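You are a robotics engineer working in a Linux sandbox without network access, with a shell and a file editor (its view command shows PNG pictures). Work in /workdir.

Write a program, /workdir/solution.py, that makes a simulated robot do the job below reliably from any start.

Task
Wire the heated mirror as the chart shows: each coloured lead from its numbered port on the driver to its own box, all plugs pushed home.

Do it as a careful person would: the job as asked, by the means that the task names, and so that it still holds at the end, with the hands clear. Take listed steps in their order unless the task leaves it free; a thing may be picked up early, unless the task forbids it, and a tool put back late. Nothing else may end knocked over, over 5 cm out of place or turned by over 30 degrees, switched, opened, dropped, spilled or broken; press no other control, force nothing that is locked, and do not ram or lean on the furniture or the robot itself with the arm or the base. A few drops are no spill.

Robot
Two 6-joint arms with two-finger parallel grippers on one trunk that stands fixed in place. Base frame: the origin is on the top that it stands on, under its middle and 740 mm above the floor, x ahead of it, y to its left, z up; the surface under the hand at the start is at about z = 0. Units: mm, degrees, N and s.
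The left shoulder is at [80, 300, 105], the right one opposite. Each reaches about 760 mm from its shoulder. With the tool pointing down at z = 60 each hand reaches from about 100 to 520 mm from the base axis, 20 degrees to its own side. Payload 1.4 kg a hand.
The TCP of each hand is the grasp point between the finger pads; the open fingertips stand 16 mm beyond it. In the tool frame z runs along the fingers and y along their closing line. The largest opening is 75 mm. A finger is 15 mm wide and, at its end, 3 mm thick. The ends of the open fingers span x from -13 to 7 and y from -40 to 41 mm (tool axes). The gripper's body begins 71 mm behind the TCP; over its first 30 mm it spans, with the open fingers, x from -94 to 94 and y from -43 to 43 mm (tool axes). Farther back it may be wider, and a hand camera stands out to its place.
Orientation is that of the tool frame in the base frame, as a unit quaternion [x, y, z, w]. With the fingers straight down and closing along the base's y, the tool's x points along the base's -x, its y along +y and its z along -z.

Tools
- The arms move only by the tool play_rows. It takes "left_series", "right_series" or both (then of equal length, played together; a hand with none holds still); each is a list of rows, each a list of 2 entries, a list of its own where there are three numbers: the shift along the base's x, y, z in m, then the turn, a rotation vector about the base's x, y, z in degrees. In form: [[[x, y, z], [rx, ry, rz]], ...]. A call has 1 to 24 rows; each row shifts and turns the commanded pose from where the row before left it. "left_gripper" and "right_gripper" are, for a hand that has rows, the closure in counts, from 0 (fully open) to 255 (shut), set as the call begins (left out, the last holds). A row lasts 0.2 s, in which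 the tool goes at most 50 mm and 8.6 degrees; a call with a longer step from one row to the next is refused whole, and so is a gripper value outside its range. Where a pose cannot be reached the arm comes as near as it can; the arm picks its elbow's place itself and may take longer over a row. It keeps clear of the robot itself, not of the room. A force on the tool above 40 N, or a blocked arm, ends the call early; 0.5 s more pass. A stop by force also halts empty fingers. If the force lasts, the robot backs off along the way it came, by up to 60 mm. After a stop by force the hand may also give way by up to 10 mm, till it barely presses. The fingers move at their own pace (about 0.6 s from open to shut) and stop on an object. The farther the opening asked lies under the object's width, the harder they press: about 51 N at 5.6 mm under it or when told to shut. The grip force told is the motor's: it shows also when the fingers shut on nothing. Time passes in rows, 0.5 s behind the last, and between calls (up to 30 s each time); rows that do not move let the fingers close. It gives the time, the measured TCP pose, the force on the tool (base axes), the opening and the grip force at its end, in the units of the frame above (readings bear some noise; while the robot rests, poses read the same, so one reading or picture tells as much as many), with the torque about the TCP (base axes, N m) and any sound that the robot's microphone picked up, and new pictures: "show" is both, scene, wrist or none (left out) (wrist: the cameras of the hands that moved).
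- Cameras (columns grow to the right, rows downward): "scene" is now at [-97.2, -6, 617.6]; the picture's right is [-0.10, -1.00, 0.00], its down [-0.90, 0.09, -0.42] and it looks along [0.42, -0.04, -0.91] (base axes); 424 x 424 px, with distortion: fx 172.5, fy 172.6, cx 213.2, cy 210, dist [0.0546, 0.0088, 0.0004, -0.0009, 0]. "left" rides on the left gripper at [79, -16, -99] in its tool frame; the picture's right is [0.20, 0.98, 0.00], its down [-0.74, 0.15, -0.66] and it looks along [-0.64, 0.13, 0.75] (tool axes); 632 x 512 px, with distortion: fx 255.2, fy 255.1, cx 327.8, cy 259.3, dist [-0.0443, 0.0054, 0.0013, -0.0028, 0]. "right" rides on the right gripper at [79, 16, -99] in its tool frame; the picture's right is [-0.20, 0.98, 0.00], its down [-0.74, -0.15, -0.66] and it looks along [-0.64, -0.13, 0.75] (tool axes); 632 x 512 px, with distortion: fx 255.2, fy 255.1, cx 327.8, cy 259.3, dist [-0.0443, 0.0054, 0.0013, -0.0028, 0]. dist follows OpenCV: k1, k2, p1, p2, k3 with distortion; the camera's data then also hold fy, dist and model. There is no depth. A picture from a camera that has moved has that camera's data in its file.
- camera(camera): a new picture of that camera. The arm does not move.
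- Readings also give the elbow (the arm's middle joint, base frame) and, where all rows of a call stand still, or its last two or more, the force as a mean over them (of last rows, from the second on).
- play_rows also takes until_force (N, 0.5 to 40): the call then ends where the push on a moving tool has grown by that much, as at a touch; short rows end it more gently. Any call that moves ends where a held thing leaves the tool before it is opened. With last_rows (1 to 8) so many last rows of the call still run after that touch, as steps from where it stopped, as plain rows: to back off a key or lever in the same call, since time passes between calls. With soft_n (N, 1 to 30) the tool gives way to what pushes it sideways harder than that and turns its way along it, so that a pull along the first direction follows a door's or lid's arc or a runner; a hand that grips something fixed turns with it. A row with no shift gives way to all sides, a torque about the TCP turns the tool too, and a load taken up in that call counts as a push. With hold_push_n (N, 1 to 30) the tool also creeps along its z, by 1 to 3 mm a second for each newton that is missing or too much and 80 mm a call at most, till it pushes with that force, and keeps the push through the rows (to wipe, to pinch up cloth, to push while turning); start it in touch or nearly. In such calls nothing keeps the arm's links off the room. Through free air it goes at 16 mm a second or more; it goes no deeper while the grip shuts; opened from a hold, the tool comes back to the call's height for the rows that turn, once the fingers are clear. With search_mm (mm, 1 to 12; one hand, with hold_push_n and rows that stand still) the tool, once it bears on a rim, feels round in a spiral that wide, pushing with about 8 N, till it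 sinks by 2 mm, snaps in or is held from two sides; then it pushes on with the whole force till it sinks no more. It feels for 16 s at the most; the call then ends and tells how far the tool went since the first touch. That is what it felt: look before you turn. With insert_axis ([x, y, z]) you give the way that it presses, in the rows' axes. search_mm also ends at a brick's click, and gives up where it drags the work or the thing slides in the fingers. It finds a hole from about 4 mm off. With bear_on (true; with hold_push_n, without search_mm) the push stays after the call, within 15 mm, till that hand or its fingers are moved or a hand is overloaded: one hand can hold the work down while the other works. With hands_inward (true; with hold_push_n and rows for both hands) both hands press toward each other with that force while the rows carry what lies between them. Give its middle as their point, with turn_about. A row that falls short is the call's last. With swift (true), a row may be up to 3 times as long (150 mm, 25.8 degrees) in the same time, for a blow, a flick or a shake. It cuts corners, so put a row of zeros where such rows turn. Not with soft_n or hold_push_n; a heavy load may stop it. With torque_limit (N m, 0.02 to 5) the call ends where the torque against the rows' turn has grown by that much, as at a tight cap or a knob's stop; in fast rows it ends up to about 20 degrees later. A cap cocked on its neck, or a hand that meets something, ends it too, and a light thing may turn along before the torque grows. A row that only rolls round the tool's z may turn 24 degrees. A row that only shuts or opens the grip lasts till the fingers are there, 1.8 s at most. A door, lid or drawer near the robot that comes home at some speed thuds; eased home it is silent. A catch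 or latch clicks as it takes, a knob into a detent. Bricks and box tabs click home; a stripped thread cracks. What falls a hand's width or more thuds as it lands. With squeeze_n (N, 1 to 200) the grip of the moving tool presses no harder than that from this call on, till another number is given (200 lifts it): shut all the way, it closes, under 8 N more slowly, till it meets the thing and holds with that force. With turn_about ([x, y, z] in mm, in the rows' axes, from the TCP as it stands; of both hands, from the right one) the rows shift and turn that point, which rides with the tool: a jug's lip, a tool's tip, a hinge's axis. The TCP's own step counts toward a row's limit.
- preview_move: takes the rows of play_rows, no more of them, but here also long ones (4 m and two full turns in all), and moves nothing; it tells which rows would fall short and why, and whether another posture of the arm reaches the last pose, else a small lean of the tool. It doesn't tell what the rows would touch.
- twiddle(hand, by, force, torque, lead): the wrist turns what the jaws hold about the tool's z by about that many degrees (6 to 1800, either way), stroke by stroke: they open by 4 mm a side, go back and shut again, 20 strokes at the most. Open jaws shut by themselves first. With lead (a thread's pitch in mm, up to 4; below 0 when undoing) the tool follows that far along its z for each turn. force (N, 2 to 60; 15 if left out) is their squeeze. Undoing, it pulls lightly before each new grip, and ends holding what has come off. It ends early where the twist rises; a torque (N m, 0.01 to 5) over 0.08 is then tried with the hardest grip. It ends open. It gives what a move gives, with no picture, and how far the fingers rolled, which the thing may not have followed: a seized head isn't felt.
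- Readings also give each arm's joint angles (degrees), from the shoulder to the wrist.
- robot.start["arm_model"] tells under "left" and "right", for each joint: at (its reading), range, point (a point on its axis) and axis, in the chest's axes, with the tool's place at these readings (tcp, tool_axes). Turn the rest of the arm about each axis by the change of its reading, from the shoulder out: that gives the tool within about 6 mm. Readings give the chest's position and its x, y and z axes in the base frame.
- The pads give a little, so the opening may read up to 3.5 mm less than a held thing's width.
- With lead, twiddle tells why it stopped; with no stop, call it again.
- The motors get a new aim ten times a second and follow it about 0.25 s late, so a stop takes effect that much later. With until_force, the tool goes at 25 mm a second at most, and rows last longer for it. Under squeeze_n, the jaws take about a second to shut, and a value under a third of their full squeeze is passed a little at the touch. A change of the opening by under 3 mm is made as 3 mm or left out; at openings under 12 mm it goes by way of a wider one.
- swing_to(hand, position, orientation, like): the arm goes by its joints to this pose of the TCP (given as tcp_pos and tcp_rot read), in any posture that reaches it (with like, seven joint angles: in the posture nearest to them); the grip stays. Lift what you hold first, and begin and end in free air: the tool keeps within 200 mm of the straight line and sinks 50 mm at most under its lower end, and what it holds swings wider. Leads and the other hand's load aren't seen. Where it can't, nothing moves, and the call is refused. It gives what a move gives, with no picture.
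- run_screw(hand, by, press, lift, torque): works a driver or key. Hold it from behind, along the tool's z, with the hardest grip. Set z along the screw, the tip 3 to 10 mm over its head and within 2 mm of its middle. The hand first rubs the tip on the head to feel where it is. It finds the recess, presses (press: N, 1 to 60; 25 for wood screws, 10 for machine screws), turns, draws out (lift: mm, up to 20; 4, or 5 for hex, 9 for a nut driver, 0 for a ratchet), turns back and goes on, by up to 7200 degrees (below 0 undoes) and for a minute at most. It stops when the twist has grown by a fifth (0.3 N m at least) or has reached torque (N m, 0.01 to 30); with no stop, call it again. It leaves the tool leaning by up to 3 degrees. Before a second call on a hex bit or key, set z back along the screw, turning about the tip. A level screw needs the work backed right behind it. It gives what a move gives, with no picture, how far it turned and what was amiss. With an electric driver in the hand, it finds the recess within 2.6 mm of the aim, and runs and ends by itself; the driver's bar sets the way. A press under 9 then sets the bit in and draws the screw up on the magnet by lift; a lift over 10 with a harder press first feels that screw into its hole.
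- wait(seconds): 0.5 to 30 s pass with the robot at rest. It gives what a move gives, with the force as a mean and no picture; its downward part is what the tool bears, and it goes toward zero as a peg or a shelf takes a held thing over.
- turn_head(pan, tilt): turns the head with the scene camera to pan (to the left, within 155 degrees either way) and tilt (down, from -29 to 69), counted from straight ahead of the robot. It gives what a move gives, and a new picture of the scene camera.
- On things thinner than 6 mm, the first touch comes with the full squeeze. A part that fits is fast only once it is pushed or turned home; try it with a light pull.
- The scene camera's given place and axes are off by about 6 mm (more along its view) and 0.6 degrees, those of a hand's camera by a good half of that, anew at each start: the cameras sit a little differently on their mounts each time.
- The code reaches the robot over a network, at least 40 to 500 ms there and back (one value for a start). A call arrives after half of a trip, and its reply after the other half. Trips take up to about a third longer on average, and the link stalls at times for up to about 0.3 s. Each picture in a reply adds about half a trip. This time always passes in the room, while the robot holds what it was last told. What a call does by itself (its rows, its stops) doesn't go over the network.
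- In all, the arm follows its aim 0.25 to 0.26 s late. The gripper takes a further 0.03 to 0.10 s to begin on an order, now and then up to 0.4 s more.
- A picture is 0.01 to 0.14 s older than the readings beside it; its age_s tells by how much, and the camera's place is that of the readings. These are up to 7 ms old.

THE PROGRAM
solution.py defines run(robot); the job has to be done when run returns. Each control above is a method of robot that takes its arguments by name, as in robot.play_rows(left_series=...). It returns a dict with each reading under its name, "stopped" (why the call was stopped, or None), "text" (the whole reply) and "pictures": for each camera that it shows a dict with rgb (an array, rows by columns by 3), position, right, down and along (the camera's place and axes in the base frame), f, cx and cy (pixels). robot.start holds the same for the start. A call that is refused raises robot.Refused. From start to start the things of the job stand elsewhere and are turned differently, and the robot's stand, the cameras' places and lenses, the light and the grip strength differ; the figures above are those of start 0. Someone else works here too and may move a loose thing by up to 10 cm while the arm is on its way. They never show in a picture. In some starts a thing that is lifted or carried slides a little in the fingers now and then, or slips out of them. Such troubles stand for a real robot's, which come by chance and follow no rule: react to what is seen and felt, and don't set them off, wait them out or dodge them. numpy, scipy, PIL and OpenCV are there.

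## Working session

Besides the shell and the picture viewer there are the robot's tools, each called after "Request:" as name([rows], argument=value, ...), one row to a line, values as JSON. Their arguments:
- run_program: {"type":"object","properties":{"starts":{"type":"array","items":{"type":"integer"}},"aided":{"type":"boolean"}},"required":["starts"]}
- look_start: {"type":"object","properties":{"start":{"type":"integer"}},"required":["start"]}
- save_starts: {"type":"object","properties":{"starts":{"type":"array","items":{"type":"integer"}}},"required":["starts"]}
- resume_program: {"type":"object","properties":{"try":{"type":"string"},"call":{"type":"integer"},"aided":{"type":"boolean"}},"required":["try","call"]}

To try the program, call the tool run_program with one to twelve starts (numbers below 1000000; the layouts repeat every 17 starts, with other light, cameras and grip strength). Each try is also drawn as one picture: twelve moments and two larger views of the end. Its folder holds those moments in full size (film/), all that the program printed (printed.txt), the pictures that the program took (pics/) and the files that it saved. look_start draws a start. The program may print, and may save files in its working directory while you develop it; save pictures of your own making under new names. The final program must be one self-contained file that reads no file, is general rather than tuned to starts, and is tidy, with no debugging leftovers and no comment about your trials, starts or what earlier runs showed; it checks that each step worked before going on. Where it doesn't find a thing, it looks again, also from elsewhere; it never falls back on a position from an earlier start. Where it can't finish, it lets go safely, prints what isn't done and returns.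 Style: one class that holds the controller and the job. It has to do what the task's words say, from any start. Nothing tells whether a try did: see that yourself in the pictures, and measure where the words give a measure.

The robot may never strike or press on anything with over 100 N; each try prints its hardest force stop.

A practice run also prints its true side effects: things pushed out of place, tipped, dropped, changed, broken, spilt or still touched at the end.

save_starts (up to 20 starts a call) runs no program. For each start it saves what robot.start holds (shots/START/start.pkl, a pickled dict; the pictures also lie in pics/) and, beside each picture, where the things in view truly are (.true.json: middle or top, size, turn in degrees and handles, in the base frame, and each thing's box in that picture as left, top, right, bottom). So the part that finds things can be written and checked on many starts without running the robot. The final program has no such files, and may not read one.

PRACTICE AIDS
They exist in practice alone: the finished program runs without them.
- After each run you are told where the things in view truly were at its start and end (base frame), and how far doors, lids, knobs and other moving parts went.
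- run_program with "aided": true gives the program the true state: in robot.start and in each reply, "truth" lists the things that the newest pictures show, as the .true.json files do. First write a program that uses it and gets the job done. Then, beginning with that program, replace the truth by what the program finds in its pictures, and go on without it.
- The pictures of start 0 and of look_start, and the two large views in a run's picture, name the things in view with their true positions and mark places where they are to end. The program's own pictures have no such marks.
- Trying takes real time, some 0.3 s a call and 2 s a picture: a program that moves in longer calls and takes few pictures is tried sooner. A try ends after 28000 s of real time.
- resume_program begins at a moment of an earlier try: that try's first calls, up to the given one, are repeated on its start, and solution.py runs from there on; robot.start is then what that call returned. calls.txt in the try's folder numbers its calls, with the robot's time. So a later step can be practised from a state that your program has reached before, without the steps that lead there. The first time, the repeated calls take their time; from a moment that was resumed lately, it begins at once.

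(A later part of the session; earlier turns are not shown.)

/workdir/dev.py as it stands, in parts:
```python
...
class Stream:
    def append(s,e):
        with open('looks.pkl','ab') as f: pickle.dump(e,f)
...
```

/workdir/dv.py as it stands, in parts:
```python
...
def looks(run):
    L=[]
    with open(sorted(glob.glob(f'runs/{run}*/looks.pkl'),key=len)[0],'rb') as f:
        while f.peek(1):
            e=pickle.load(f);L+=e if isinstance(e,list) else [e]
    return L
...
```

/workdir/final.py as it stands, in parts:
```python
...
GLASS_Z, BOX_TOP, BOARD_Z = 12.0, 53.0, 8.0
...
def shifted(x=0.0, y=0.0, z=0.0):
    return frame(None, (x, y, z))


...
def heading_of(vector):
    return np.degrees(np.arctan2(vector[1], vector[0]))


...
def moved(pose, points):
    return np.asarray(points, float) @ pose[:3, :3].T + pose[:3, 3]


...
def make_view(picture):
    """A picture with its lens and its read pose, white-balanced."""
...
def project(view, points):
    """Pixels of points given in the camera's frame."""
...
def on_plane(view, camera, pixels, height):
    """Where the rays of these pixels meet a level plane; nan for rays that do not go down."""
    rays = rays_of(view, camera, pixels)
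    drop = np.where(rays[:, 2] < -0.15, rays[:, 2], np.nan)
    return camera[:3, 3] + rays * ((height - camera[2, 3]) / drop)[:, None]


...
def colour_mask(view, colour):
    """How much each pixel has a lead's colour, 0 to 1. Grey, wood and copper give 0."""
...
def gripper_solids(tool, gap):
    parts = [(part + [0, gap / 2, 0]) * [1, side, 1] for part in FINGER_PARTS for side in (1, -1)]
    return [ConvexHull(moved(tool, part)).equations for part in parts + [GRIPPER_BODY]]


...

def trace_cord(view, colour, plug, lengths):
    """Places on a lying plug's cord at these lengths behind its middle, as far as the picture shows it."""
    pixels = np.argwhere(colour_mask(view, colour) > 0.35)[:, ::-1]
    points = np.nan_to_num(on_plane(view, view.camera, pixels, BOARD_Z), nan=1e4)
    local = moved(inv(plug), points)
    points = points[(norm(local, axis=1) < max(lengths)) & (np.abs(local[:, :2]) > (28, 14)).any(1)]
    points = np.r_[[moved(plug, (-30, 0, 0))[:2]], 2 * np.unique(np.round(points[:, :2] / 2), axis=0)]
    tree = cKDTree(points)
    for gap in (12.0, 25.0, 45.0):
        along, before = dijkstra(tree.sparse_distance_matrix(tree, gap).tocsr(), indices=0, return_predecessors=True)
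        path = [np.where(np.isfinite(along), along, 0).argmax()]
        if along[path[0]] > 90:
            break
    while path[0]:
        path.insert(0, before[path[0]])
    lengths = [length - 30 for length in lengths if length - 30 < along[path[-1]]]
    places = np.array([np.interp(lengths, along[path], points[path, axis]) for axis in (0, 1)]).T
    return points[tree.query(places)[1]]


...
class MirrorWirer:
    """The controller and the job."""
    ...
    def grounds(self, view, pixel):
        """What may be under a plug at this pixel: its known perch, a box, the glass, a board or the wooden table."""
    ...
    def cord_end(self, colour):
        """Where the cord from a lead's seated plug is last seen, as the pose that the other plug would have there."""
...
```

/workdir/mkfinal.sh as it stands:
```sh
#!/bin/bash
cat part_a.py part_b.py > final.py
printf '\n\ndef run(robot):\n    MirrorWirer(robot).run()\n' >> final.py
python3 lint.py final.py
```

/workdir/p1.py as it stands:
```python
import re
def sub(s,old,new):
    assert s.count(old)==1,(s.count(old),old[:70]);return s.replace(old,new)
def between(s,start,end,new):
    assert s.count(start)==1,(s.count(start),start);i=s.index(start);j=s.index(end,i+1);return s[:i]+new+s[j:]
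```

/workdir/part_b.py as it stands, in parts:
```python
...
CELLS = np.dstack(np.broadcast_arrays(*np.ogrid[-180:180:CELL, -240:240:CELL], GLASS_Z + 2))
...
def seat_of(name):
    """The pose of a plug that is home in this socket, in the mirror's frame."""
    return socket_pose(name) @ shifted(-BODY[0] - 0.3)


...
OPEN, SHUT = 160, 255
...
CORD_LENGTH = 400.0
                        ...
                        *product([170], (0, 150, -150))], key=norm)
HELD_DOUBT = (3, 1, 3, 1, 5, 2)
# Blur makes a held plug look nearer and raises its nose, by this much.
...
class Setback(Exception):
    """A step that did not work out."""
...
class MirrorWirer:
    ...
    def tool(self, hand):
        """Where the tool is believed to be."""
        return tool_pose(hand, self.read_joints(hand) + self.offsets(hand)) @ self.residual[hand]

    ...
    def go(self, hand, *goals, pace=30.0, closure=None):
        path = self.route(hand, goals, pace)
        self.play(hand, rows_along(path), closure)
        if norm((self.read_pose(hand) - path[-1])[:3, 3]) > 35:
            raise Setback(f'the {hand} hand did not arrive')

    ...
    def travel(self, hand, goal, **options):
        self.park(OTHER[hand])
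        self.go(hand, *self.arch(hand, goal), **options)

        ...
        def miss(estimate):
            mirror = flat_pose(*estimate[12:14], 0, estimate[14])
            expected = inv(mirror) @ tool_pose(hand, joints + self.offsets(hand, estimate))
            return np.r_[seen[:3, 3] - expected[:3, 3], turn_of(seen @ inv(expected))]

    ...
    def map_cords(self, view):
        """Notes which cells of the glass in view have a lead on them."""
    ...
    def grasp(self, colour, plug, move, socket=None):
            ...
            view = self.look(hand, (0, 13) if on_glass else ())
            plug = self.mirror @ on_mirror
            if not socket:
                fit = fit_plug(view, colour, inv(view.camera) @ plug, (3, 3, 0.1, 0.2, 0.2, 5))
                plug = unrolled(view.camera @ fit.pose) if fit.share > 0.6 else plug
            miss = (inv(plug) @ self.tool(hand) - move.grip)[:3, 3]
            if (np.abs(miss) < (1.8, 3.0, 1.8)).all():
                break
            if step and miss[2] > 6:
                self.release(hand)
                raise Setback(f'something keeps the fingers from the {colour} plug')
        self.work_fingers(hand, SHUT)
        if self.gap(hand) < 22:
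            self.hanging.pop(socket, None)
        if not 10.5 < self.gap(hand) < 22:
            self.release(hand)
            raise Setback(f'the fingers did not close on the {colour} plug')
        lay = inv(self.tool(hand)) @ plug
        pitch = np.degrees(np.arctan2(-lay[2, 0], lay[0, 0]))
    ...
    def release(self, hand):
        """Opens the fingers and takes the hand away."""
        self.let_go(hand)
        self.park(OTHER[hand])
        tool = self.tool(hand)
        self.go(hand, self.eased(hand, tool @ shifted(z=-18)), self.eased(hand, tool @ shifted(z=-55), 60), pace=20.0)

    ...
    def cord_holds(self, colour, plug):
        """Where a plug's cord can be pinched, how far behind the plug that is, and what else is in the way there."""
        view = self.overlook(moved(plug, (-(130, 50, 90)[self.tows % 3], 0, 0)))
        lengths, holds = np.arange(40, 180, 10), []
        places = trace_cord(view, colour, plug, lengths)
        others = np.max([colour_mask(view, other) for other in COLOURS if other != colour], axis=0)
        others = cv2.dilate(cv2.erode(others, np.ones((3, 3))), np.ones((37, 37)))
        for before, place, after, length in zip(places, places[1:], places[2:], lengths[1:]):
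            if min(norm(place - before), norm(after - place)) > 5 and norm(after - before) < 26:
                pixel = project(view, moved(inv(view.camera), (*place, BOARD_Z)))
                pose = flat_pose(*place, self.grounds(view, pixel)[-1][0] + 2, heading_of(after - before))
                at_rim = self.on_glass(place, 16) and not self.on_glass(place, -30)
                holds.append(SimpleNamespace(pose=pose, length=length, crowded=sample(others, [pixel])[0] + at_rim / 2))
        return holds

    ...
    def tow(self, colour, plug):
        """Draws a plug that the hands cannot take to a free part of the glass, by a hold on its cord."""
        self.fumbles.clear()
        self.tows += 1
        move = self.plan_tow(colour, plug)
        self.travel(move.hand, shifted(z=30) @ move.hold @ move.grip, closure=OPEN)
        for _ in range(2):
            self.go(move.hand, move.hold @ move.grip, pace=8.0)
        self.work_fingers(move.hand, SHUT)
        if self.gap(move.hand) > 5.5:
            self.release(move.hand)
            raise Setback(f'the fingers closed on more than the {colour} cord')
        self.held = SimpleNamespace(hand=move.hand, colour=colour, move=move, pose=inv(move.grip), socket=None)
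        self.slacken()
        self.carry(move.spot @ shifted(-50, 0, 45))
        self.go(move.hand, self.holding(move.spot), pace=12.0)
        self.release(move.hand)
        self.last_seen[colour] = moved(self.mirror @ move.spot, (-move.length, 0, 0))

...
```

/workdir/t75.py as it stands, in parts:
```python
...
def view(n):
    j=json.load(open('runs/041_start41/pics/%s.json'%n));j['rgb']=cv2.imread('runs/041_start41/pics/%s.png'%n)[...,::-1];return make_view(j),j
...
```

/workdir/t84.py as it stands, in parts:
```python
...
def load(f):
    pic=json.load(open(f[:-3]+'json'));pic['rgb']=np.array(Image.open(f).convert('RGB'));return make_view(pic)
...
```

```bash
cd /workdir; cp part_b.py part_b_v2b.py; cat > p32.py <<'E'
from p1 import sub, between
s=open('part_b_v2b.py').read()
s=sub(s,'''            if step and miss[2] > 6:
                self.release(hand)
''','''            if miss[2] > BLOCKED_BEYOND[min(step, 1)]:
                self.release(hand)
''')
s=sub(s,'''        self.travel(move.hand, shifted(z=30) @ move.hold @ move.grip, closure=OPEN)
        for _ in range(2):
            self.go(move.hand, move.hold @ move.grip, pace=8.0)
''','''        goal = move.hold @ move.grip
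        self.travel(move.hand, shifted(z=30) @ goal, closure=OPEN)
        for limit in BLOCKED_BEYOND:
            self.go(move.hand, goal, pace=8.0)
            if self.tool(move.hand)[2, 3] > goal[2, 3] + limit:
                self.release(move.hand)
                raise Setback(f'something keeps the fingers from the {colour} cord')
''')
s=sub(s,'''HELD_DOUBT = (3''','''# Fingers that stay this far above their goal, after a first move down and after a later one, are blocked.
BLOCKED_BEYOND = (12.0, 6.0)
HELD_DOUBT = (3''')
open('part_b.py','w').write(s)
E
python3 p32.py; ./mkfinal.sh; awk 'length>120' final.py | wc -l; cp final.py solution.py; cp final.py final_v2.py; python3 -c "
import ast;ast.parse(open('solution.py').read())"; diff final_v1.py final_v2.py | grep '^>' | cut -c3- | head -190
```

```text
unused top ['run']
unused methods ['__init__']
unused attrs set()
unused fields []
unknown self. set()
0
def crossing(sight, other):
    """Where two lines of sight, each an eye and a point, cross; None if they miss or run too nearly alike."""
    eyes, points = np.moveaxis([sight, other], 1, 0)
    ways = (points - eyes) / norm(points - eyes, axis=1, keepdims=True)
    ends = eyes + ways * np.linalg.lstsq(ways.T * (1, -1), eyes[1] - eyes[0], rcond=None)[0][:, None]
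    return ends.mean(0) if ways[0] @ ways[1] < np.cos(np.radians(15)) and norm(ends[0] - ends[1]) < 3.5 else None


def grip_on(forward, tilt, back):
    return (shifted(-back, 0, 2.2 - BODY[2]) @ turned(z=0 if forward else 180) @ turned(y=180 - tilt)
GRIPS = [SimpleNamespace(hand=hand, forward=forward, pose=grip_on(forward, tilt, back), cost=cost) for hand in SIDES
         for forward, tilt, back, cost in ((True, 20, 4.5, 0.0), (False, 0, 4.5, 0.1), (False, -20, 4.5, 0.25),
                                           (False, 15, 4.5, 0.2), (True, 30, 4.5, 0.5), (True, 8, 7.0, 0.5),
                                           (False, -32, 4.5, 0.7))]
# A hand takes a lying plug from straight above or, where something is too near, leaning to a side.
STANCES = np.array([np.eye(4), shifted(z=2) @ turned(x=20), shifted(z=2) @ turned(x=-20)])
STANCE_COSTS = (0.0, 2.0, 2.0)
FIRM_PUSH, LAST_PUSH = 30, 22
def windings(joints, plugs, middle):
    """For each grip and each count of turns of its wrist, how far plugs at these poses are wound from the middle.
    A plug that keeps within half a turn of the middle heading gets no loop in its cord.
    headings = wrapped(heading_of(plugs[:, :3, 0].T) - middle)
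    turns = joints[..., 0] + joints[..., 5] + [[0 if grip.forward else 180] for grip in GRIPS] - middle - headings
    return np.abs(headings + 360 * (np.round(turns / 360)[:, None] - [[-1], [0], [1]]))
# Where, in the mirror's frame, the hands look for a plug: on the glass, behind the boxes and ever farther out.
SEARCH_PLACES = sorted([*product((-90, 50), (70, -70, 230, -230, 390, -390, 530, -530)),
                        *product([170], (0, 150, -150))], key=norm)
# Fingers that stay this far above their goal, after a first move down and after a later one, are blocked.
BLOCKED_BEYOND = (12.0, 6.0)
TIME_ALLOWED = 3200.0
        self.perch = None
        """What may be under a plug at this pixel: its known perch, a box, the glass, a board or the wooden table."""
        if self.perch and norm(on_plane(view, view.camera, pixel, self.perch.place[2]) - self.perch.place) < 20:
            return [(self.perch.ground, 1.5)]
    def sight_of(self, view, plug):
        """The line from the camera to a plug, in the mirror's frame; None if the picture did not show the mirror."""
        return moved(inv(self.mirror), [view.camera[:3, 3], plug[:3, 3]]) if view.registered else None

            for place in SEARCH_PLACES:
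                yield moved(self.mirror, (*place, 0))
        found, self.perch = [], None
            view = self.overlook(place)
            for pose in self.loose_in(view, colour):
                    found.append(SimpleNamespace(pose=pose, sight=self.sight_of(view, pose), doubtful=doubtful,
                                                 cost=(doubtful, distance)))
                return cheapest(found)
        self.gone_for[colour] = []
        return cheapest(found) if found else None

    def cord_end(self, colour):
        """Where the cord from a lead's seated plug is last seen, as the pose that the other plug would have there."""
        for name in set(self.wiring[colour]) & set(self.seated):
            view = self.overlook(self.mirror[:3, 3])
            places = trace_cord(view, colour, self.mirror @ seat_of(name), np.arange(40, CORD_LENGTH, 10))
            if len(places) > 15:
                return flat_pose(*places[-1], BOARD_Z, heading_of(places[-1] - places[-4]))
        raise Setback(f'no loose {colour} plug was found')
    def hover(self, colour, expected, move, first_sight):
        """Looks at a loose plug from above it. Two lines of sight tell whether it is perched on something."""
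        self.travel(move.hand, shifted(z=60) @ expected @ move.grip, closure=OPEN)
        view = self.look_at_mirror(move.hand) if self.on_glass(expected[:3, 3]) else self.look(move.hand, ())
        plug = self.follow(view, colour, expected, 40)
        if plug is not None and view.registered and first_sight is not None:
            place = crossing(first_sight, self.sight_of(view, plug))
            if place is not None and plug[2, 3] + 5 < place[2] < BOX_TOP + 15:
                self.perch = SimpleNamespace(place=moved(self.mirror, place), ground=place[2] - height_of(plug))
                plug = self.follow(view, colour, frame(plug[:3, :3], self.perch.place), 12)
        return view, plug

        def winding(poses, tightness_cost=0.0):
            wound = windings(joints, poses, self.estimate[14] + 135 * self.side(colour))
            return 3.0 * (wound > 180) + tightness_cost * shortfall(305, wound)
        laying = winding(spots, 0.02) + [[self.grip_cost(grip, spots)] for grip in GRIPS] + self.spot_costs(colour)
            stances = self.grip_cost(grip, plug @ STANCES) + STANCE_COSTS
            ends = stances.argmin() == 0 and ending[index, count] <= costs.min()
            move = SimpleNamespace(index=index, hand=grip.hand, grip=STANCES[stances.argmin()] @ grip.pose, lean=lean,
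                                   spot=SPOTS[costs.argmin()], ends=ends,
                                   cost=stances.min() + (ending[index, count] if ends else costs.min()))
                move.grip, move.ends, move.cost = grip.pose, True, endings[index]
            if miss[2] > BLOCKED_BEYOND[min(step, 1)]:
        goal = move.hold @ move.grip
        self.travel(move.hand, shifted(z=30) @ goal, closure=OPEN)
        for limit in BLOCKED_BEYOND:
            self.go(move.hand, goal, pace=8.0)
            if self.tool(move.hand)[2, 3] > goal[2, 3] + limit:
                self.release(move.hand)
                raise Setback(f'something keeps the fingers from the {colour} cord')
        """Pushes ever harder till the plug snaps, and once more, as it snaps before it is quite home.

        Gives up if the pin has missed the hole.
        """
            if 'snap' in self.sounds and not stopped:
                self.push(name, max(force, LAST_PUSH), -rocking)
            self.drive_home(name, TRIES[1][1], ROCKING)
        found = self.seek(colour)
        if found is None:
            self.tow(colour, self.cord_end(colour))
            return False
        plug = found.pose
            expected, (view, plug) = plug, self.hover(colour, plug, move, found.sight)
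        before = shifted(z=50) @ self.hanging_in(name, move.lean) @ shifted(-35)
        self.travel(move.hand, before @ move.grip, closure=OPEN)
        above = shifted(z=20) @ self.hanging_in(name, move.lean) @ move.grip
        self.go(move.hand, self.eased(move.hand, shifted(z=20) @ above), self.eased(move.hand, above), pace=20.0)
                found = self.seek(colour)
                continue
            if found:
                self.last_seen[colour] = found.pose[:3, 3]
                distances[colour] = norm(self.last_seen[colour] - self.mirror[:3, 3])
        for _ in range(6):
            if len(self.seated) == len(SOCKETS) or self.state['time'] > TIME_ALLOWED:
```

```bash
cd /workdir; export OMP_NUM_THREADS=1; cat > t91.py <<'E'
import pickle
exec(open('final.py').read())
np.set_printoptions(precision=1,suppress=True,linewidth=200)
L=[]
with open('runs/047_start74/looks.pkl','rb') as f:
    while True:
        try: L.append(pickle.load(f))
        except EOFError: break
def view_of(e):
    p=dict(e['pic']);p['rgb']=cv2.imdecode(p['rgb'],1);v=make_view(p);v.camera=e['camera'];v.registered=e['reg'];return v
class R: start={}
for e in L:
    if e['hand']!='scene' and e['reg'] and e['camera'][2,3]>215 and 170<e['n']<360:
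        s=MirrorWirer(R);s.estimate[12:]=(*e['mirror'][:2,3],heading_of(e['mirror'][:,0]));s.wiring={'yellow':['1','LAMP A']};s.seated={'1':'yellow'}
        v=view_of(e);s.overlook=lambda p:v
        try: p=inv(s.mirror)@s.cord_end('yellow');print(e['n'],p[:3,3],round(heading_of(p[:,0])))
        except Setback as x: print(e['n'],x)
s.perch=SimpleNamespace(place=np.array([297.,14,40]),ground=33.)
px=project(v,moved(inv(v.camera),s.perch.place));print(s.grounds(v,px),s.grounds(v,px+60),s.grounds(v,np.array([300.,510])))
E
python3 t91.py
```

```text
175 no loose yellow plug was found
180 no loose yellow plug was found
196 no loose yellow plug was found
204 no loose yellow plug was found
212 no loose yellow plug was found
217 no loose yellow plug was found
235 no loose yellow plug was found
240 no loose yellow plug was found
256 no loose yellow plug was found
261 no loose yellow plug was found
271 no loose yellow plug was found
275 no loose yellow plug was found
280 no loose yellow plug was found
306 [-56.7 189.6   8. ] 93
321 no loose yellow plug was found
338 no loose yellow plug was found
355 no loose yellow plug was found
357 [35.9 80.7  8. ] -91
[(33.0, 1.5)] [(np.float64(7.0), 1.5)] [(np.float64(8.0), 1.5)]
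```

```bash
cd /workdir; export OMP_NUM_THREADS=1; cp part_b.py part_b_v2c.py; cp part_a.py part_a_v2c.py; cat > p33.py <<'E'
from p1 import sub, between
a=open('part_a_v2c.py').read();s=open('part_b_v2c.py').read()
a=between(a,'def trace_cord(view','    local = moved(inv(plug), points)','''def coloured_points(view, colour):
    """Where the pixels of a lead's colour lie if they are on the ground."""
    pixels = np.argwhere(colour_mask(view, colour) > 0.35)[:, ::-1]
    return np.nan_to_num(on_plane(view, view.camera, pixels, BOARD_Z), nan=1e4)


def trace_cord(points, plug, lengths):
    """Places on a plug's cord at these lengths behind its middle, as far as the points of its colour show it."""
''')
a=sub(a,'if along[path[0]] > 90:','if along[path[0]] > 0.53 * max(lengths):')
s=sub(s,'places = trace_cord(view, colour, plug, lengths)','places = trace_cord(coloured_points(view, colour), plug, lengths)')
s=between(s,'        for name in set(self.wiring[colour]) & set(self.seated):','            if len(places) > 15:','''        points = moved(self.mirror, CELLS[self.cords[colour]])
        for name in set(self.wiring[colour]) & set(self.seated):
            places = trace_cord(points, self.mirror @ seat_of(name), np.arange(40, CORD_LENGTH, 10))
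''')
s=sub(s,'"""Where the cord from a lead\'s seated plug is last seen, as the pose that the other plug would have there."""','"""Where the cord from a lead\'s seated plug ends on the map, as the pose of a plug there."""')
open('part_a.py','w').write(a);open('part_b.py','w').write(s)
E
python3 p33.py; ./mkfinal.sh; cat > t91.py <<'E'
import pickle
exec(open('final.py').read())
np.set_printoptions(precision=0,suppress=True,linewidth=200)
L=[]
with open('runs/047_start74/looks.pkl','rb') as f:
    while True:
        try: L.append(pickle.load(f))
        except EOFError: break
def view_of(e):
    p=dict(e['pic']);p['rgb']=cv2.imdecode(p['rgb'],1);v=make_view(p);v.camera=e['camera'];v.registered=e['reg'];v.blinds=list(gripper_solids(e['tic'],e['gap']));return v
class R: start={}
s=MirrorWirer(R);s.wiring={'yellow':['1','LAMP A']};s.seated={'1':'yellow'};ims=[]
try: s.cord_end('yellow')
except Setback as x: print('empty:',x)
for e in L:
    if e['hand']!='scene' and e['reg']:
        s.estimate[12:]=(*e['mirror'][:2,3],heading_of(e['mirror'][:,0]));v=view_of(e)
        if not e['held']: s.map_cords(v)
        if e['camera'][2,3]>215 and e['n']>170:
            try: p=inv(s.mirror)@s.cord_end('yellow');print(e['n'],p[:2,3],round(heading_of(p[:,0])),end=' | ')
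            except Setback as x: print(e['n'],'none',end=' | ');p=None
            im=cv2.cvtColor(s.cords['yellow'].astype(np.uint8)*255,cv2.COLOR_GRAY2BGR)
            if p is not None: cv2.circle(im,(int((p[1,3]+240)/3),int((p[0,3]+180)/3)),4,(0,0,255),1)
            ims.append(cv2.resize(im[::-1,::-1],None,fx=1.8,fy=1.8))
ims+=[ims[0]*0]*(-len(ims)%6);cv2.imwrite('v/a.png',np.vstack([np.hstack(ims[i:i+6]) for i in range(0,len(ims),6)]))
E
python3 t91.py
```

```text
unused top ['run']
unused methods ['__init__']
unused attrs set()
unused fields []
unknown self. set()
empty: no loose yellow plug was found
175 none | 180 none | 196 none | 204 none | 212 none | 217 none | 235 none | 240 none | 256 none | 261 none | 271 none | 275 none | 280 none | 306 [153. 142.] -20 | 321 [-25. 216.] 129 | 338 [-60. 195.] -141 | 355 [-59. 192.] -138 | 357 [-49. 202.] 164 | 381 [-107.  -39.] 174 | 401 [-15. 171.] 39 | 
```

View /workdir/v/a.png

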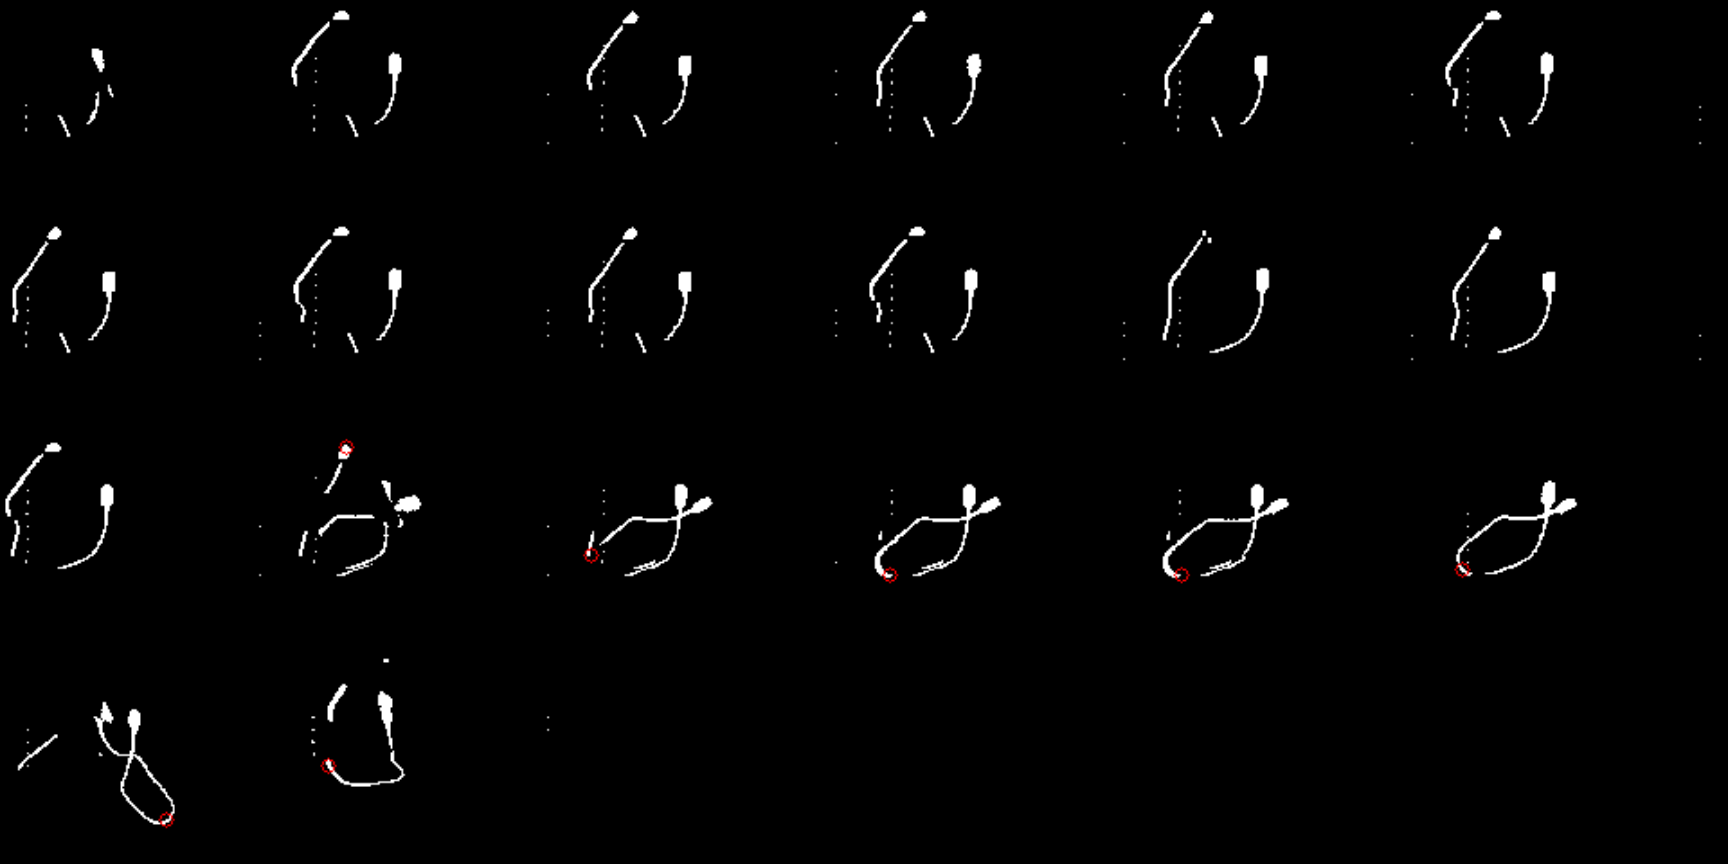

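```bash
cd /workdir && ./mkfinal.sh && cp final.py solution.py && wc -l solution.py && cat solution.py | sed -n 1,400p
```

```text
unused top ['run']
unused methods ['__init__']
unused attrs set()
unused fields []
unknown self. set()
1962 solution.py
"""Wires the heated mirror as its chart shows.

Each plug is carried onto the mirror, and if need be laid down and taken again, until a hand holds it the right
way round for its socket. That hand's camera measures the mirror and the held plug and steers the pin into the
hole, while the other hand holds the mirror down. At the end each plug is looked at to see that it is home.
Units: mm, degrees, N. Poses are 4 x 4 matrices.
"""
import re
from collections import Counter
from itertools import islice, product
from types import SimpleNamespace

import cv2
import numpy as np
from numpy.linalg import inv, norm
from scipy.sparse.csgraph import connected_components, dijkstra
from scipy.spatial import ConvexHull, cKDTree
from scipy.spatial.transform import Rotation

# The mirror in its own frame: origin on the table under its middle, x toward the driver, z up.
GLASS_Z, BOX_TOP, BOARD_Z = 12.0, 53.0, 8.0
GLASS_HALF = (139.0, 199.0)
PAD = (-110.0, 20.0, 100.0)
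TRACE_FIRST, TRACE_PITCH, TRACE_WIDTH, TRACE_TURN = 6.7, 12.97, 3.75, 87.85
BOXES = np.array([[[77.8, -90, GLASS_Z], [123.5, 90, 53]],
                  [[80, 132, GLASS_Z], [116, 178, 53]], [[80, -178, GLASS_Z], [116, -132, 53]],
                  [[-107, 129.5, GLASS_Z], [-63, 179, 53]], [[-107, -179, GLASS_Z], [-63, -129.5, 53]]])
SOCKET_Z = 33.0
# Mouth (x, y), heading of a pin going in, radius of the hole.
SOCKETS = {'1': (77.8, 63, 0, 2.9), '2': (77.8, 21, 0, 2.0), '3': (77.8, -21, 0, 2.9), '4': (77.8, -63, 0, 2.9),
           'LAMP A': (80, 155, 0, 2.9), 'LAMP B': (80, -155, 0, 2.9),
           'HEATER': (-85, 129.5, 90, 2.9), 'SENSOR': (-85, -129.5, -90, 2.0)}

# A plug in its own frame: origin in the middle of its body, x along the pin.
BODY = np.array([14.0, 6.5, 6.5])
PIN_LENGTH = {'yellow': 9.5, 'red': 9.5, 'green': 9.5, 'blue': 13.5}
COLOURS = tuple(PIN_LENGTH)
# How far from the mirror's middle leads are sought.
LEADS_WITHIN = 720.0


def frame(rotation=None, place=(0, 0, 0)):
    pose = np.eye(4)
    if rotation is not None:
        pose[:3, :3] = rotation
    pose[:3, 3] = place
    return pose


def shifted(x=0.0, y=0.0, z=0.0):
    return frame(None, (x, y, z))


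def turned(x=0.0, y=0.0, z=0.0):
    """The turn with this rotation vector."""
    return frame(cv2.Rodrigues(np.radians([x, y, z]).astype(float))[0])


def spun(axis, angles):
    """Turns about the x (0), y (1) or z (2) axis, for one angle or a stack of them."""
    first, second = (axis + 1) % 3, (axis + 2) % 3
    poses = np.tile(np.eye(4), (*np.shape(angles), 1, 1))
    poses[..., first, first] = poses[..., second, second] = np.cos(np.radians(angles))
    poses[..., second, first] = np.sin(np.radians(angles))
    poses[..., first, second] = -poses[..., second, first]
    return poses


def flat_pose(x, y, z, heading):
    return shifted(x, y, z) @ turned(z=heading)


def turn_of(pose):
    return Rotation.from_matrix(pose[:3, :3]).as_rotvec(degrees=True)


def heading_of(vector):
    return np.degrees(np.arctan2(vector[1], vector[0]))


def wrapped(angle):
    return (angle + 180) % 360 - 180


def moved(pose, points):
    return np.asarray(points, float) @ pose[:3, :3].T + pose[:3, 3]


def points_of(poses, points):
    """Points given in each of a stack of poses."""
    return np.einsum('...ij,kj->...ki', poses[..., :3, :3], np.array(points, float)) + poses[..., None, :3, 3]


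def pitch_of(pose):
    return -np.degrees(np.arcsin(pose[2, 0]))


def unrolled(pose):
    """The pose turned about its x axis till its y axis lies level."""
    return flat_pose(*pose[:3, 3], heading_of(pose[:, 0])) @ turned(y=pitch_of(pose))


def socket_pose(name):
    x, y, heading, _ = SOCKETS[name]
    return flat_pose(x, y, SOCKET_Z, heading)


def box_corners(low, high):
    return np.array(list(product(*zip(low, high))), float)


def hidden(solids, points, eye):
    """Which points the convex solids, each given by its faces' equations, hide from eye."""
    covered = np.zeros(len(points), bool)
    for faces in solids:
        outside, rate = points @ faces[:, :3].T + faces[:, 3], (eye - points) @ faces[:, :3].T
        crossing = -outside / np.where(np.abs(rate) < 1e-9, 1e-9, rate)
        enter, leave = np.where(rate < 0, crossing, 0).max(1), np.where(rate < 0, 1, crossing).min(1)
        covered |= leave > np.maximum(enter, 0)
    return covered


# ---------------------------------------------------------------- arms

SIDES = {'left': 1, 'right': -1}
OTHER = {'left': 'right', 'right': 'left'}
UPPER_ARM, FOREARM, FOREARM_BEND, WRIST_LINK = 264.0, 252.2, 13.76, 74.0
WRIST_TO_TCP = np.array([44.0, 0.0, 166.2])
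JOINT_STIFFNESS = np.array([70.0, 70, 70, 11.5, 11.5, 11.5])  # N m per radian
JOINT_LIMITS = np.array([[-130, -80, 35, -88, -80, -118], [130, 110, 170, 88, 80, 118]])
# The room that the robot keeps round its right arm, as balls on the links: link, x, y, z, radius.
ARM_BALLS = np.array([(0, -21, 0, -21, 67), (0, -6, 0, -126, 44), (0, -6, 0, -230, 51), (0, -10, 0, -277, 55),
                      (1, -43, 0, 168, 52), (1, -31, 0, 125, 37), (1, -80, 0, 52, 88), (2, 40, 0, 63, 33),
                      (2, 6, 0, -4, 50), (3, 2, 0, 64, 36), (3, 4, 0, 5, 38), (4, -16, 0, -119, 20),
                      (4, -40, 0, -70, 20), (4, -8, 0, -10, 15), (4, 95, 28, -115, 8)]
                     + [(4, x, side * y, z, radius) for side in (1, -1) for x, y, z, radius in (
                         (2, 43, 9, 4), (-25, 48, -2, 1), (6, 67, -62, 2), (-33, 72, -59, 0), (-77, 69, -53, 1),
                         (-99, 54, -61, 2), (64, 24, -108, 4))])
HAND_BALLS = ARM_BALLS[ARM_BALLS[:, 0] == 4, 1:]
# What the right hand truly fills, with its shut fingers, its body and its camera: x, y, z, radius.
SOLID_BALLS = np.array([(0, 0, 6, 12), (-10, 0, -13, 20), (-17, 0, -42, 28), (-12, 22, -78, 26), (-12, -22, -78, 26),
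                        (-68, 22, -78, 26), (-68, -22, -78, 26), (-44, 0, -125, 36), (30, 10, -120, 15),
                        (80, 16, -108, 26)])
# The arms' bases and their plates, the head's mast and its foot, as upright slabs at both sides:
# x, y, half width along y, top, rounding.
ROBOT_PARTS = np.array([(60, 300, 0, 128, 60), (60, 300, 75, 42, 40), (5, 0, 0, 700, 15), (5, 0, 13, 38, 45)])


def arm_base(hand):
    return np.array([60.0, 300.0 * SIDES[hand], 105.0])


def links_of(hand, joints):
    """The poses of the arm's links from the elbow to the tool, for one set of joint angles or a stack of them."""
    heading, shoulder, bend, pitch, swing, roll = np.moveaxis(joints, -1, 0)
    elbow = shifted(*arm_base(hand)) @ spun(2, heading) @ shifted(20) @ spun(1, shoulder) @ shifted(z=UPPER_ARM)
    forearm = elbow @ spun(1, bend - FOREARM_BEND)
    wrist = forearm @ shifted(z=FOREARM) @ spun(1, pitch + FOREARM_BEND - 90)
    hub = wrist @ shifted(WRIST_LINK) @ spun(2, swing)
    return elbow, forearm, wrist, hub, hub @ spun(0, -roll) @ spun(1, 90) @ shifted(*WRIST_TO_TCP)


def tool_pose(hand, joints):
    return links_of(hand, joints)[-1]


def joints_for(hand, poses):
    """The inverse of tool_pose, for one pose or a stack of them."""
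    axes = np.moveaxis(poses[..., :3, :3], (-2, -1), (0, 1))
    x, y, z = np.moveaxis(poses[..., :3, 3] - poses[..., :3, :3] @ WRIST_TO_TCP - arm_base(hand), -1, 0)
    heading = np.arctan2(y, x)
    out = np.cos(heading) * axes[0] + np.sin(heading) * axes[1]
    across = np.cos(heading) * axes[1] - np.sin(heading) * axes[0]
    swing, dip = np.arcsin(np.clip(across[2], -1, 1)), np.arctan2(-axes[2, 2], out[2])
    along = np.cos(dip) * out[1] - np.sin(dip) * axes[2, 1]
    roll = np.arctan2(-np.sin(dip) * out[1] - np.cos(dip) * axes[2, 1],
                      np.cos(swing) * across[1] - np.sin(swing) * along)
    reach, rise = np.hypot(x, y) - 20 - WRIST_LINK * np.cos(dip), z + WRIST_LINK * np.sin(dip)
    span = np.hypot(reach, rise)
    lift = np.arccos(np.clip((UPPER_ARM ** 2 + span ** 2 - FOREARM ** 2) / (2 * UPPER_ARM * span), -1, 1))
    bend = np.arccos(np.clip((span ** 2 - UPPER_ARM ** 2 - FOREARM ** 2) / (2 * UPPER_ARM * FOREARM), -1, 1))
    shoulder, elbow = np.arctan2(reach, rise) - lift, bend + np.radians(FOREARM_BEND)
    return np.degrees(np.stack([heading, shoulder, elbow, dip - shoulder - elbow + np.pi / 2, swing, roll], -1))


def loaded(hand, joints, point, force):
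    """The joints' aims at which the soft arm stays as it is and puts a pure force on a point of the tool."""
    nudged = joints[..., None, :] + np.r_[np.zeros((1, 6)), np.eye(6) / 10]
    places = points_of(tool_pose(hand, nudged), [point])[..., 0, :]
    levers = (places[..., 1:, :] - places[..., :1, :]) / np.radians(0.1) / 1000
    return joints + np.degrees((levers * force[..., None, :]).sum(-1) / JOINT_STIFFNESS)


def room_in(joints):
    """How many degrees each joint keeps from its limits."""
    return np.minimum(joints - JOINT_LIMITS[0], JOINT_LIMITS[1] - joints)


def arm_balls(hand, joints):
    """The centres of the balls round the arm."""
    return np.concatenate([points_of(link, ARM_BALLS[ARM_BALLS[:, 0] == index, 1:4] * (1, -SIDES[hand], 1))
                           for index, link in enumerate(links_of(hand, joints))], -2)


def ball_clearance(balls, other, radii):
    """How far two sets of balls keep from each other, given their centres."""
    apart = norm(balls[..., :, None, :] - other[..., None, :, :], axis=-1)
    return (apart - radii[:, None] - radii).min((-2, -1))


def body_clearance(hand, tools):
    """How far the hand keeps from the robot's fixed parts at these poses."""
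    x, y, z = np.moveaxis(points_of(tools, HAND_BALLS[:, :3] * (1, -SIDES[hand], 1)), -1, 0)[..., None]
    middle_x, middle_y, half, top, rounding = ROBOT_PARTS.T
    outside = np.maximum([np.abs(x - middle_x), np.abs(np.abs(y) - middle_y) - half, z - top], 0)
    return (norm(outside, axis=0) - rounding - HAND_BALLS[:, 3:]).min((-2, -1))


# ---------------------------------------------------------------- pictures

def make_view(picture):
    """A picture with its lens and its read pose, white-balanced."""
    rgb = cv2.GaussianBlur(picture['rgb'].astype(np.float32), (0, 0), 0.6) + 4
    some = rgb[::4, ::4].reshape(-1, 3)
    some = some[(some[:, 1] > 70) & (some.max(1) < 245)]
    chroma = np.log(some / some[:, 1:2])
    grey = np.array([0.08, 0, -0.12])
    for width in (0.16, 0.1):
        near = norm(chroma - grey, axis=1) < width
        if near.sum() > 200:
            grey = np.median(chroma[near], axis=0)
    axes = Rotation.from_matrix(np.array([picture['right'], picture['down'], picture['along']]).T).as_matrix()
    return SimpleNamespace(rgb=rgb / np.exp(grey).astype(np.float32), pose=frame(axes, picture['position']),
                           f=np.array([picture['f'], picture.get('fy', picture['f'])]),
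                           c=np.array([picture['cx'], picture['cy']]),
                           dist=np.array(picture.get('dist', np.zeros(5)), float), masks={}, blinds=[])


def project(view, points):
    """Pixels of points given in the camera's frame."""
    depth = np.maximum(points[..., 2], 1e-3)
    x, y = points[..., 0] / depth, points[..., 1] / depth
    r = np.minimum(x * x + y * y, 5)
    k1, k2, p1, p2, k3 = view.dist
    gain = 1 + r * (k1 + r * (k2 + r * k3))
    bent = [x * gain + 2 * p1 * x * y + p2 * (r + 2 * x * x), y * gain + p1 * (r + 2 * y * y) + 2 * p2 * x * y]
    return np.clip(np.stack(bent, -1) * view.f + view.c, -3000, 3000)


def rays_of(view, camera, pixels):
    matrix = np.array([[view.f[0], 0, view.c[0]], [0, view.f[1], view.c[1]], [0, 0, 1]])
    flat = cv2.undistortPoints(np.array(pixels, float).reshape(-1, 1, 2), matrix, view.dist).reshape(-1, 2)
    return np.c_[flat, np.ones(len(flat))] @ camera[:3, :3].T


def on_plane(view, camera, pixels, height):
    """Where the rays of these pixels meet a level plane; nan for rays that do not go down."""
    rays = rays_of(view, camera, pixels)
    drop = np.where(rays[:, 2] < -0.15, rays[:, 2], np.nan)
    return camera[:3, 3] + rays * ((height - camera[2, 3]) / drop)[:, None]


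def sample(image, pixels, outside=0.0):
    pixels = np.asarray(pixels, np.float32)
    grid = pixels if pixels.ndim == 3 else pixels[None]
    values = cv2.remap(image, grid[..., 0], grid[..., 1], cv2.INTER_LINEAR, borderValue=(outside,) * 3)
    return values if pixels.ndim == 3 else values[0]


def colour_mask(view, colour):
    """How much each pixel has a lead's colour, 0 to 1. Grey, wood and copper give 0."""
    if colour not in view.masks:
        a, b = np.log(view.rgb[..., 0] / view.rgb[..., 1]), np.log(view.rgb[..., 2] / view.rgb[..., 1])
        off_wood = 0.8 * a + 0.6 * b
        amount = {'red': np.minimum(off_wood / 0.7, (0.35 - b) / 0.2),
                  'green': np.minimum(-a / 0.55, (0.15 - b) / 0.45),
                  'yellow': np.minimum(-off_wood / 0.38, (a + 0.25) / 0.25),
                  'blue': np.minimum(b / 0.45, (0.1 - a) / 0.35)}[colour]
        lit = np.clip((view.rgb.max(2) - 22) / 20, 0, 1)
        view.masks[colour] = np.clip((amount - 0.15) / 0.7, 0, 1) * lit
    return view.masks[colour]


def colour_strength(view, colour):
    """A lead's colour as a linear mix of the channels, so that its edges lie true whatever is behind them."""
    mix = {'red': (0.46, -1, 0.54), 'blue': (-0.4, -0.6, 1)}.get(colour, (-0.46, 1, -0.54))
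    return np.maximum(view.rgb @ np.array(mix, np.float32), 0)


# ---------------------------------------------------------------- fitting outlines to pictures
# An outline has a row for each edge sample: point, direction of the edge, direction in which the image
# rises across it, and the image's channel.

def edge_samples(start, end, rising, channel, count):
    start, end = np.array(start, float), np.array(end, float)
    along = (end - start) / norm(end - start)
    return [[*(start + part * (end - start)), *along, *rising, channel] for part in (np.arange(count) + 0.5) / count]


def rounded_box_outline(low, high, fillet, eye, spacing):
    """The silhouette of a box with rounded edges as seen from eye."""
    low, high = np.array(low) + fillet, np.array(high) - fillet
    parts = []
    for axis in range(3):
        first, second = (axis + 1) % 3, (axis + 2) % 3
        count = int(np.ceil((high[axis] - low[axis]) / spacing))
        for a, b in ((-1, -1), (-1, 1), (1, -1), (1, 1)):
            points = np.zeros((count, 3))
            points[:, axis] = low[axis] + (np.arange(count) + 0.5) / count * (high[axis] - low[axis])
            points[:, first], points[:, second] = (high if a > 0 else low)[first], (high if b > 0 else low)[second]
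            out = np.zeros(3)
            out[first], out[second] = eye[second] - points[0, second], points[0, first] - eye[first]
            out *= np.sign(out[first] * a + out[second] * b) / (norm(out) + 1e-9)
            if min(out[first] * a, out[second] * b) > 0:
                parts.append(np.c_[points + fillet * out, np.tile([*np.eye(3)[axis], *-out, 0], (count, 1))])
    return np.concatenate(parts) if parts else np.zeros((0, 10))


def find_edges(view, image, outline, pose, reach):
    """Seeks each sample's edge within reach pixels. Gives the points, their pixels, normals and weights."""
    seen = moved(pose, outline[:, :3])
    pixels = project(view, seen)
    along = project(view, seen + outline[:, 3:6] @ pose[:3, :3].T) - pixels
    rising = project(view, seen + outline[:, 6:9] @ pose[:3, :3].T) - pixels
    normals = along[:, ::-1] * [-1, 1] / (norm(along, axis=1)[:, None] + 1e-9)
    spread = (normals * rising).sum(1)
    inside = ((pixels > 4) & (pixels < np.array(image.shape[1::-1]) - 5)).all(1)
    use = inside & (seen[:, 2] > 30) & (np.abs(spread) > 0.12)
    if not use.any():
        return np.zeros((0, 3)), np.zeros((0, 2)), np.zeros((0, 2)), np.zeros(0)
    pixels, normals = pixels[use], normals[use] * np.sign(spread[use])[:, None]
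    steps = np.arange(-reach - 1.5, reach + 1.6, 0.5)
    rows = np.arange(len(pixels))
    profile = sample(image, pixels[:, None] + steps[None, :, None] * normals[:, None])
    if profile.ndim == 3:
        profile = profile[rows, :, outline[use, 9].astype(int)]
    slope = profile[:, 4:] - profile[:, :-4]
    before, middle, after, steps = slope[:, :-2], slope[:, 1:-1], slope[:, 2:], steps[3:-3]
    peaks = np.where((middle >= before) & (middle > after), middle, 0)
    best = (np.minimum(peaks, 0.3) * np.exp(-0.5 * (steps / reach) ** 2)).argmax(1)
    a, b, c = before[rows, best], middle[rows, best], after[rows, best]
    offset = steps[best] + 0.5 * np.clip(0.5 * (a - c) / np.minimum(a - 2 * b + c, -1e-6), -1, 1)
    weights = np.clip((peaks[rows, best] - 0.04) / 0.12, 0, 1)
    return outline[use, :3], pixels + offset[:, None] * normals, normals, weights


def fit_outline(view, image, outline, pose, reaches, doubt, anchor=None):
    """Moves a thing's pose in the camera's frame till its outline lies on the image's edges.

    doubt is how far (three shifts, three turns, in the thing's axes) it may lie from anchor.
    Gives the pose, its covariance, the number of samples that fit and their share of those in view.
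    """
    anchor = pose if anchor is None else anchor
    stiffness = 1 / np.r_[doubt[:3], np.radians(doubt[3:])] ** 2
    for reach in reaches:
        points, pixels, normals, weights = find_edges(view, image, outline, pose, reach)
        if len(points) < 6:
            return SimpleNamespace(pose=pose, covariance=np.diag(1 / stiffness), good=0.0, share=0.0)
        for _ in range(2):
            seen = moved(pose, points)
            miss = ((project(view, seen) - pixels) * normals).sum(1)
            scaled = normals * view.f / seen[:, 2:]
            pull = np.c_[scaled, -(scaled * seen[:, :2]).sum(1) / seen[:, 2]] @ pose[:3, :3]
            jacobian = np.c_[pull, np.cross(points, pull)]
            trust = weights / (1 + (miss / (0.5 * reach)) ** 2) ** 2 / (0.35 * reach) ** 2
            off = inv(anchor) @ pose
            off = np.r_[off[:3, 3], cv2.Rodrigues(off[:3, :3])[0].ravel()]
            step = -np.linalg.solve(jacobian.T @ (jacobian * trust[:, None]) + np.diag(stiffness),
                                    jacobian.T @ (trust * miss) + stiffness * off)
            pose = pose @ frame(cv2.Rodrigues(step[3:])[0], step[:3])
    fitting = weights * np.exp(-0.5 * miss ** 2)
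    return SimpleNamespace(pose=pose, covariance=inv(jacobian.T @ (jacobian * fitting[:, None]) + np.diag(stiffness)),
                           good=fitting.sum(), share=fitting.sum() / max(len(points), 12))


# ---------------------------------------------------------------- the gripper
# A finger in the tool's frame, with y counted outward from its pad.

FINGER_OUTLINE = np.array([(-29.8, 0.6, -15), (-17.1, -0.2, 0), (-7.4, 0, 11), (-4.3, 0, 14.1), (2.1, 0, 14.8),
                           (6.1, 2.5, 12.9), (6.4, 4.6, 0), (6.5, 6.8, -13), (6.9, 13.6, -30)])
FINGER_WAIST = [(-29, 0.2, -13), (-29, 7.5, -13), (10, 0.2, -13), (10, 7.5, -13)]
FINGER_PARTS = [np.array(FINGER_WAIST + [(-6, 0.2, 16.5), (-6, 3, 16.5), (6.5, 0.2, 16), (6.5, 3, 16)]),
                np.array(FINGER_WAIST + [(-50, 0.2, -60), (-50, 27, -60), (12, 0.2, -60), (12, 27, -60)])]
GRIPPER_BODY = box_corners((-200, -46, -200), (12, 46, -64))
FINGERTIP = np.array([-1.0, 0.0, 16.0])


def gripper_solids(tool, gap):
    parts = [(part + [0, gap / 2, 0]) * [1, side, 1] for part in FINGER_PARTS for side in (1, -1)]
    return [ConvexHull(moved(tool, part)).equations for part in parts + [GRIPPER_BODY]]


def fit_fingers(view, guess, gap):
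    """Fits the tool's pose in its camera's frame to the open fingers."""
    rows = []
    for side in (1, -1):
        points = (FINGER_OUTLINE + [0, gap / 2, 0]) * [1, side, 1]
        risings = [(-1, -side, 0.3)] * 3 + [(0, 0, 1)] + [(0, side, 0.2)] * 4
        for start, end, rising, count in zip(points, points[1:], risings, (10, 10, 5, 3, 3, 8, 6, 10)):
            rows += edge_samples(start, end, rising, 0, count)
```

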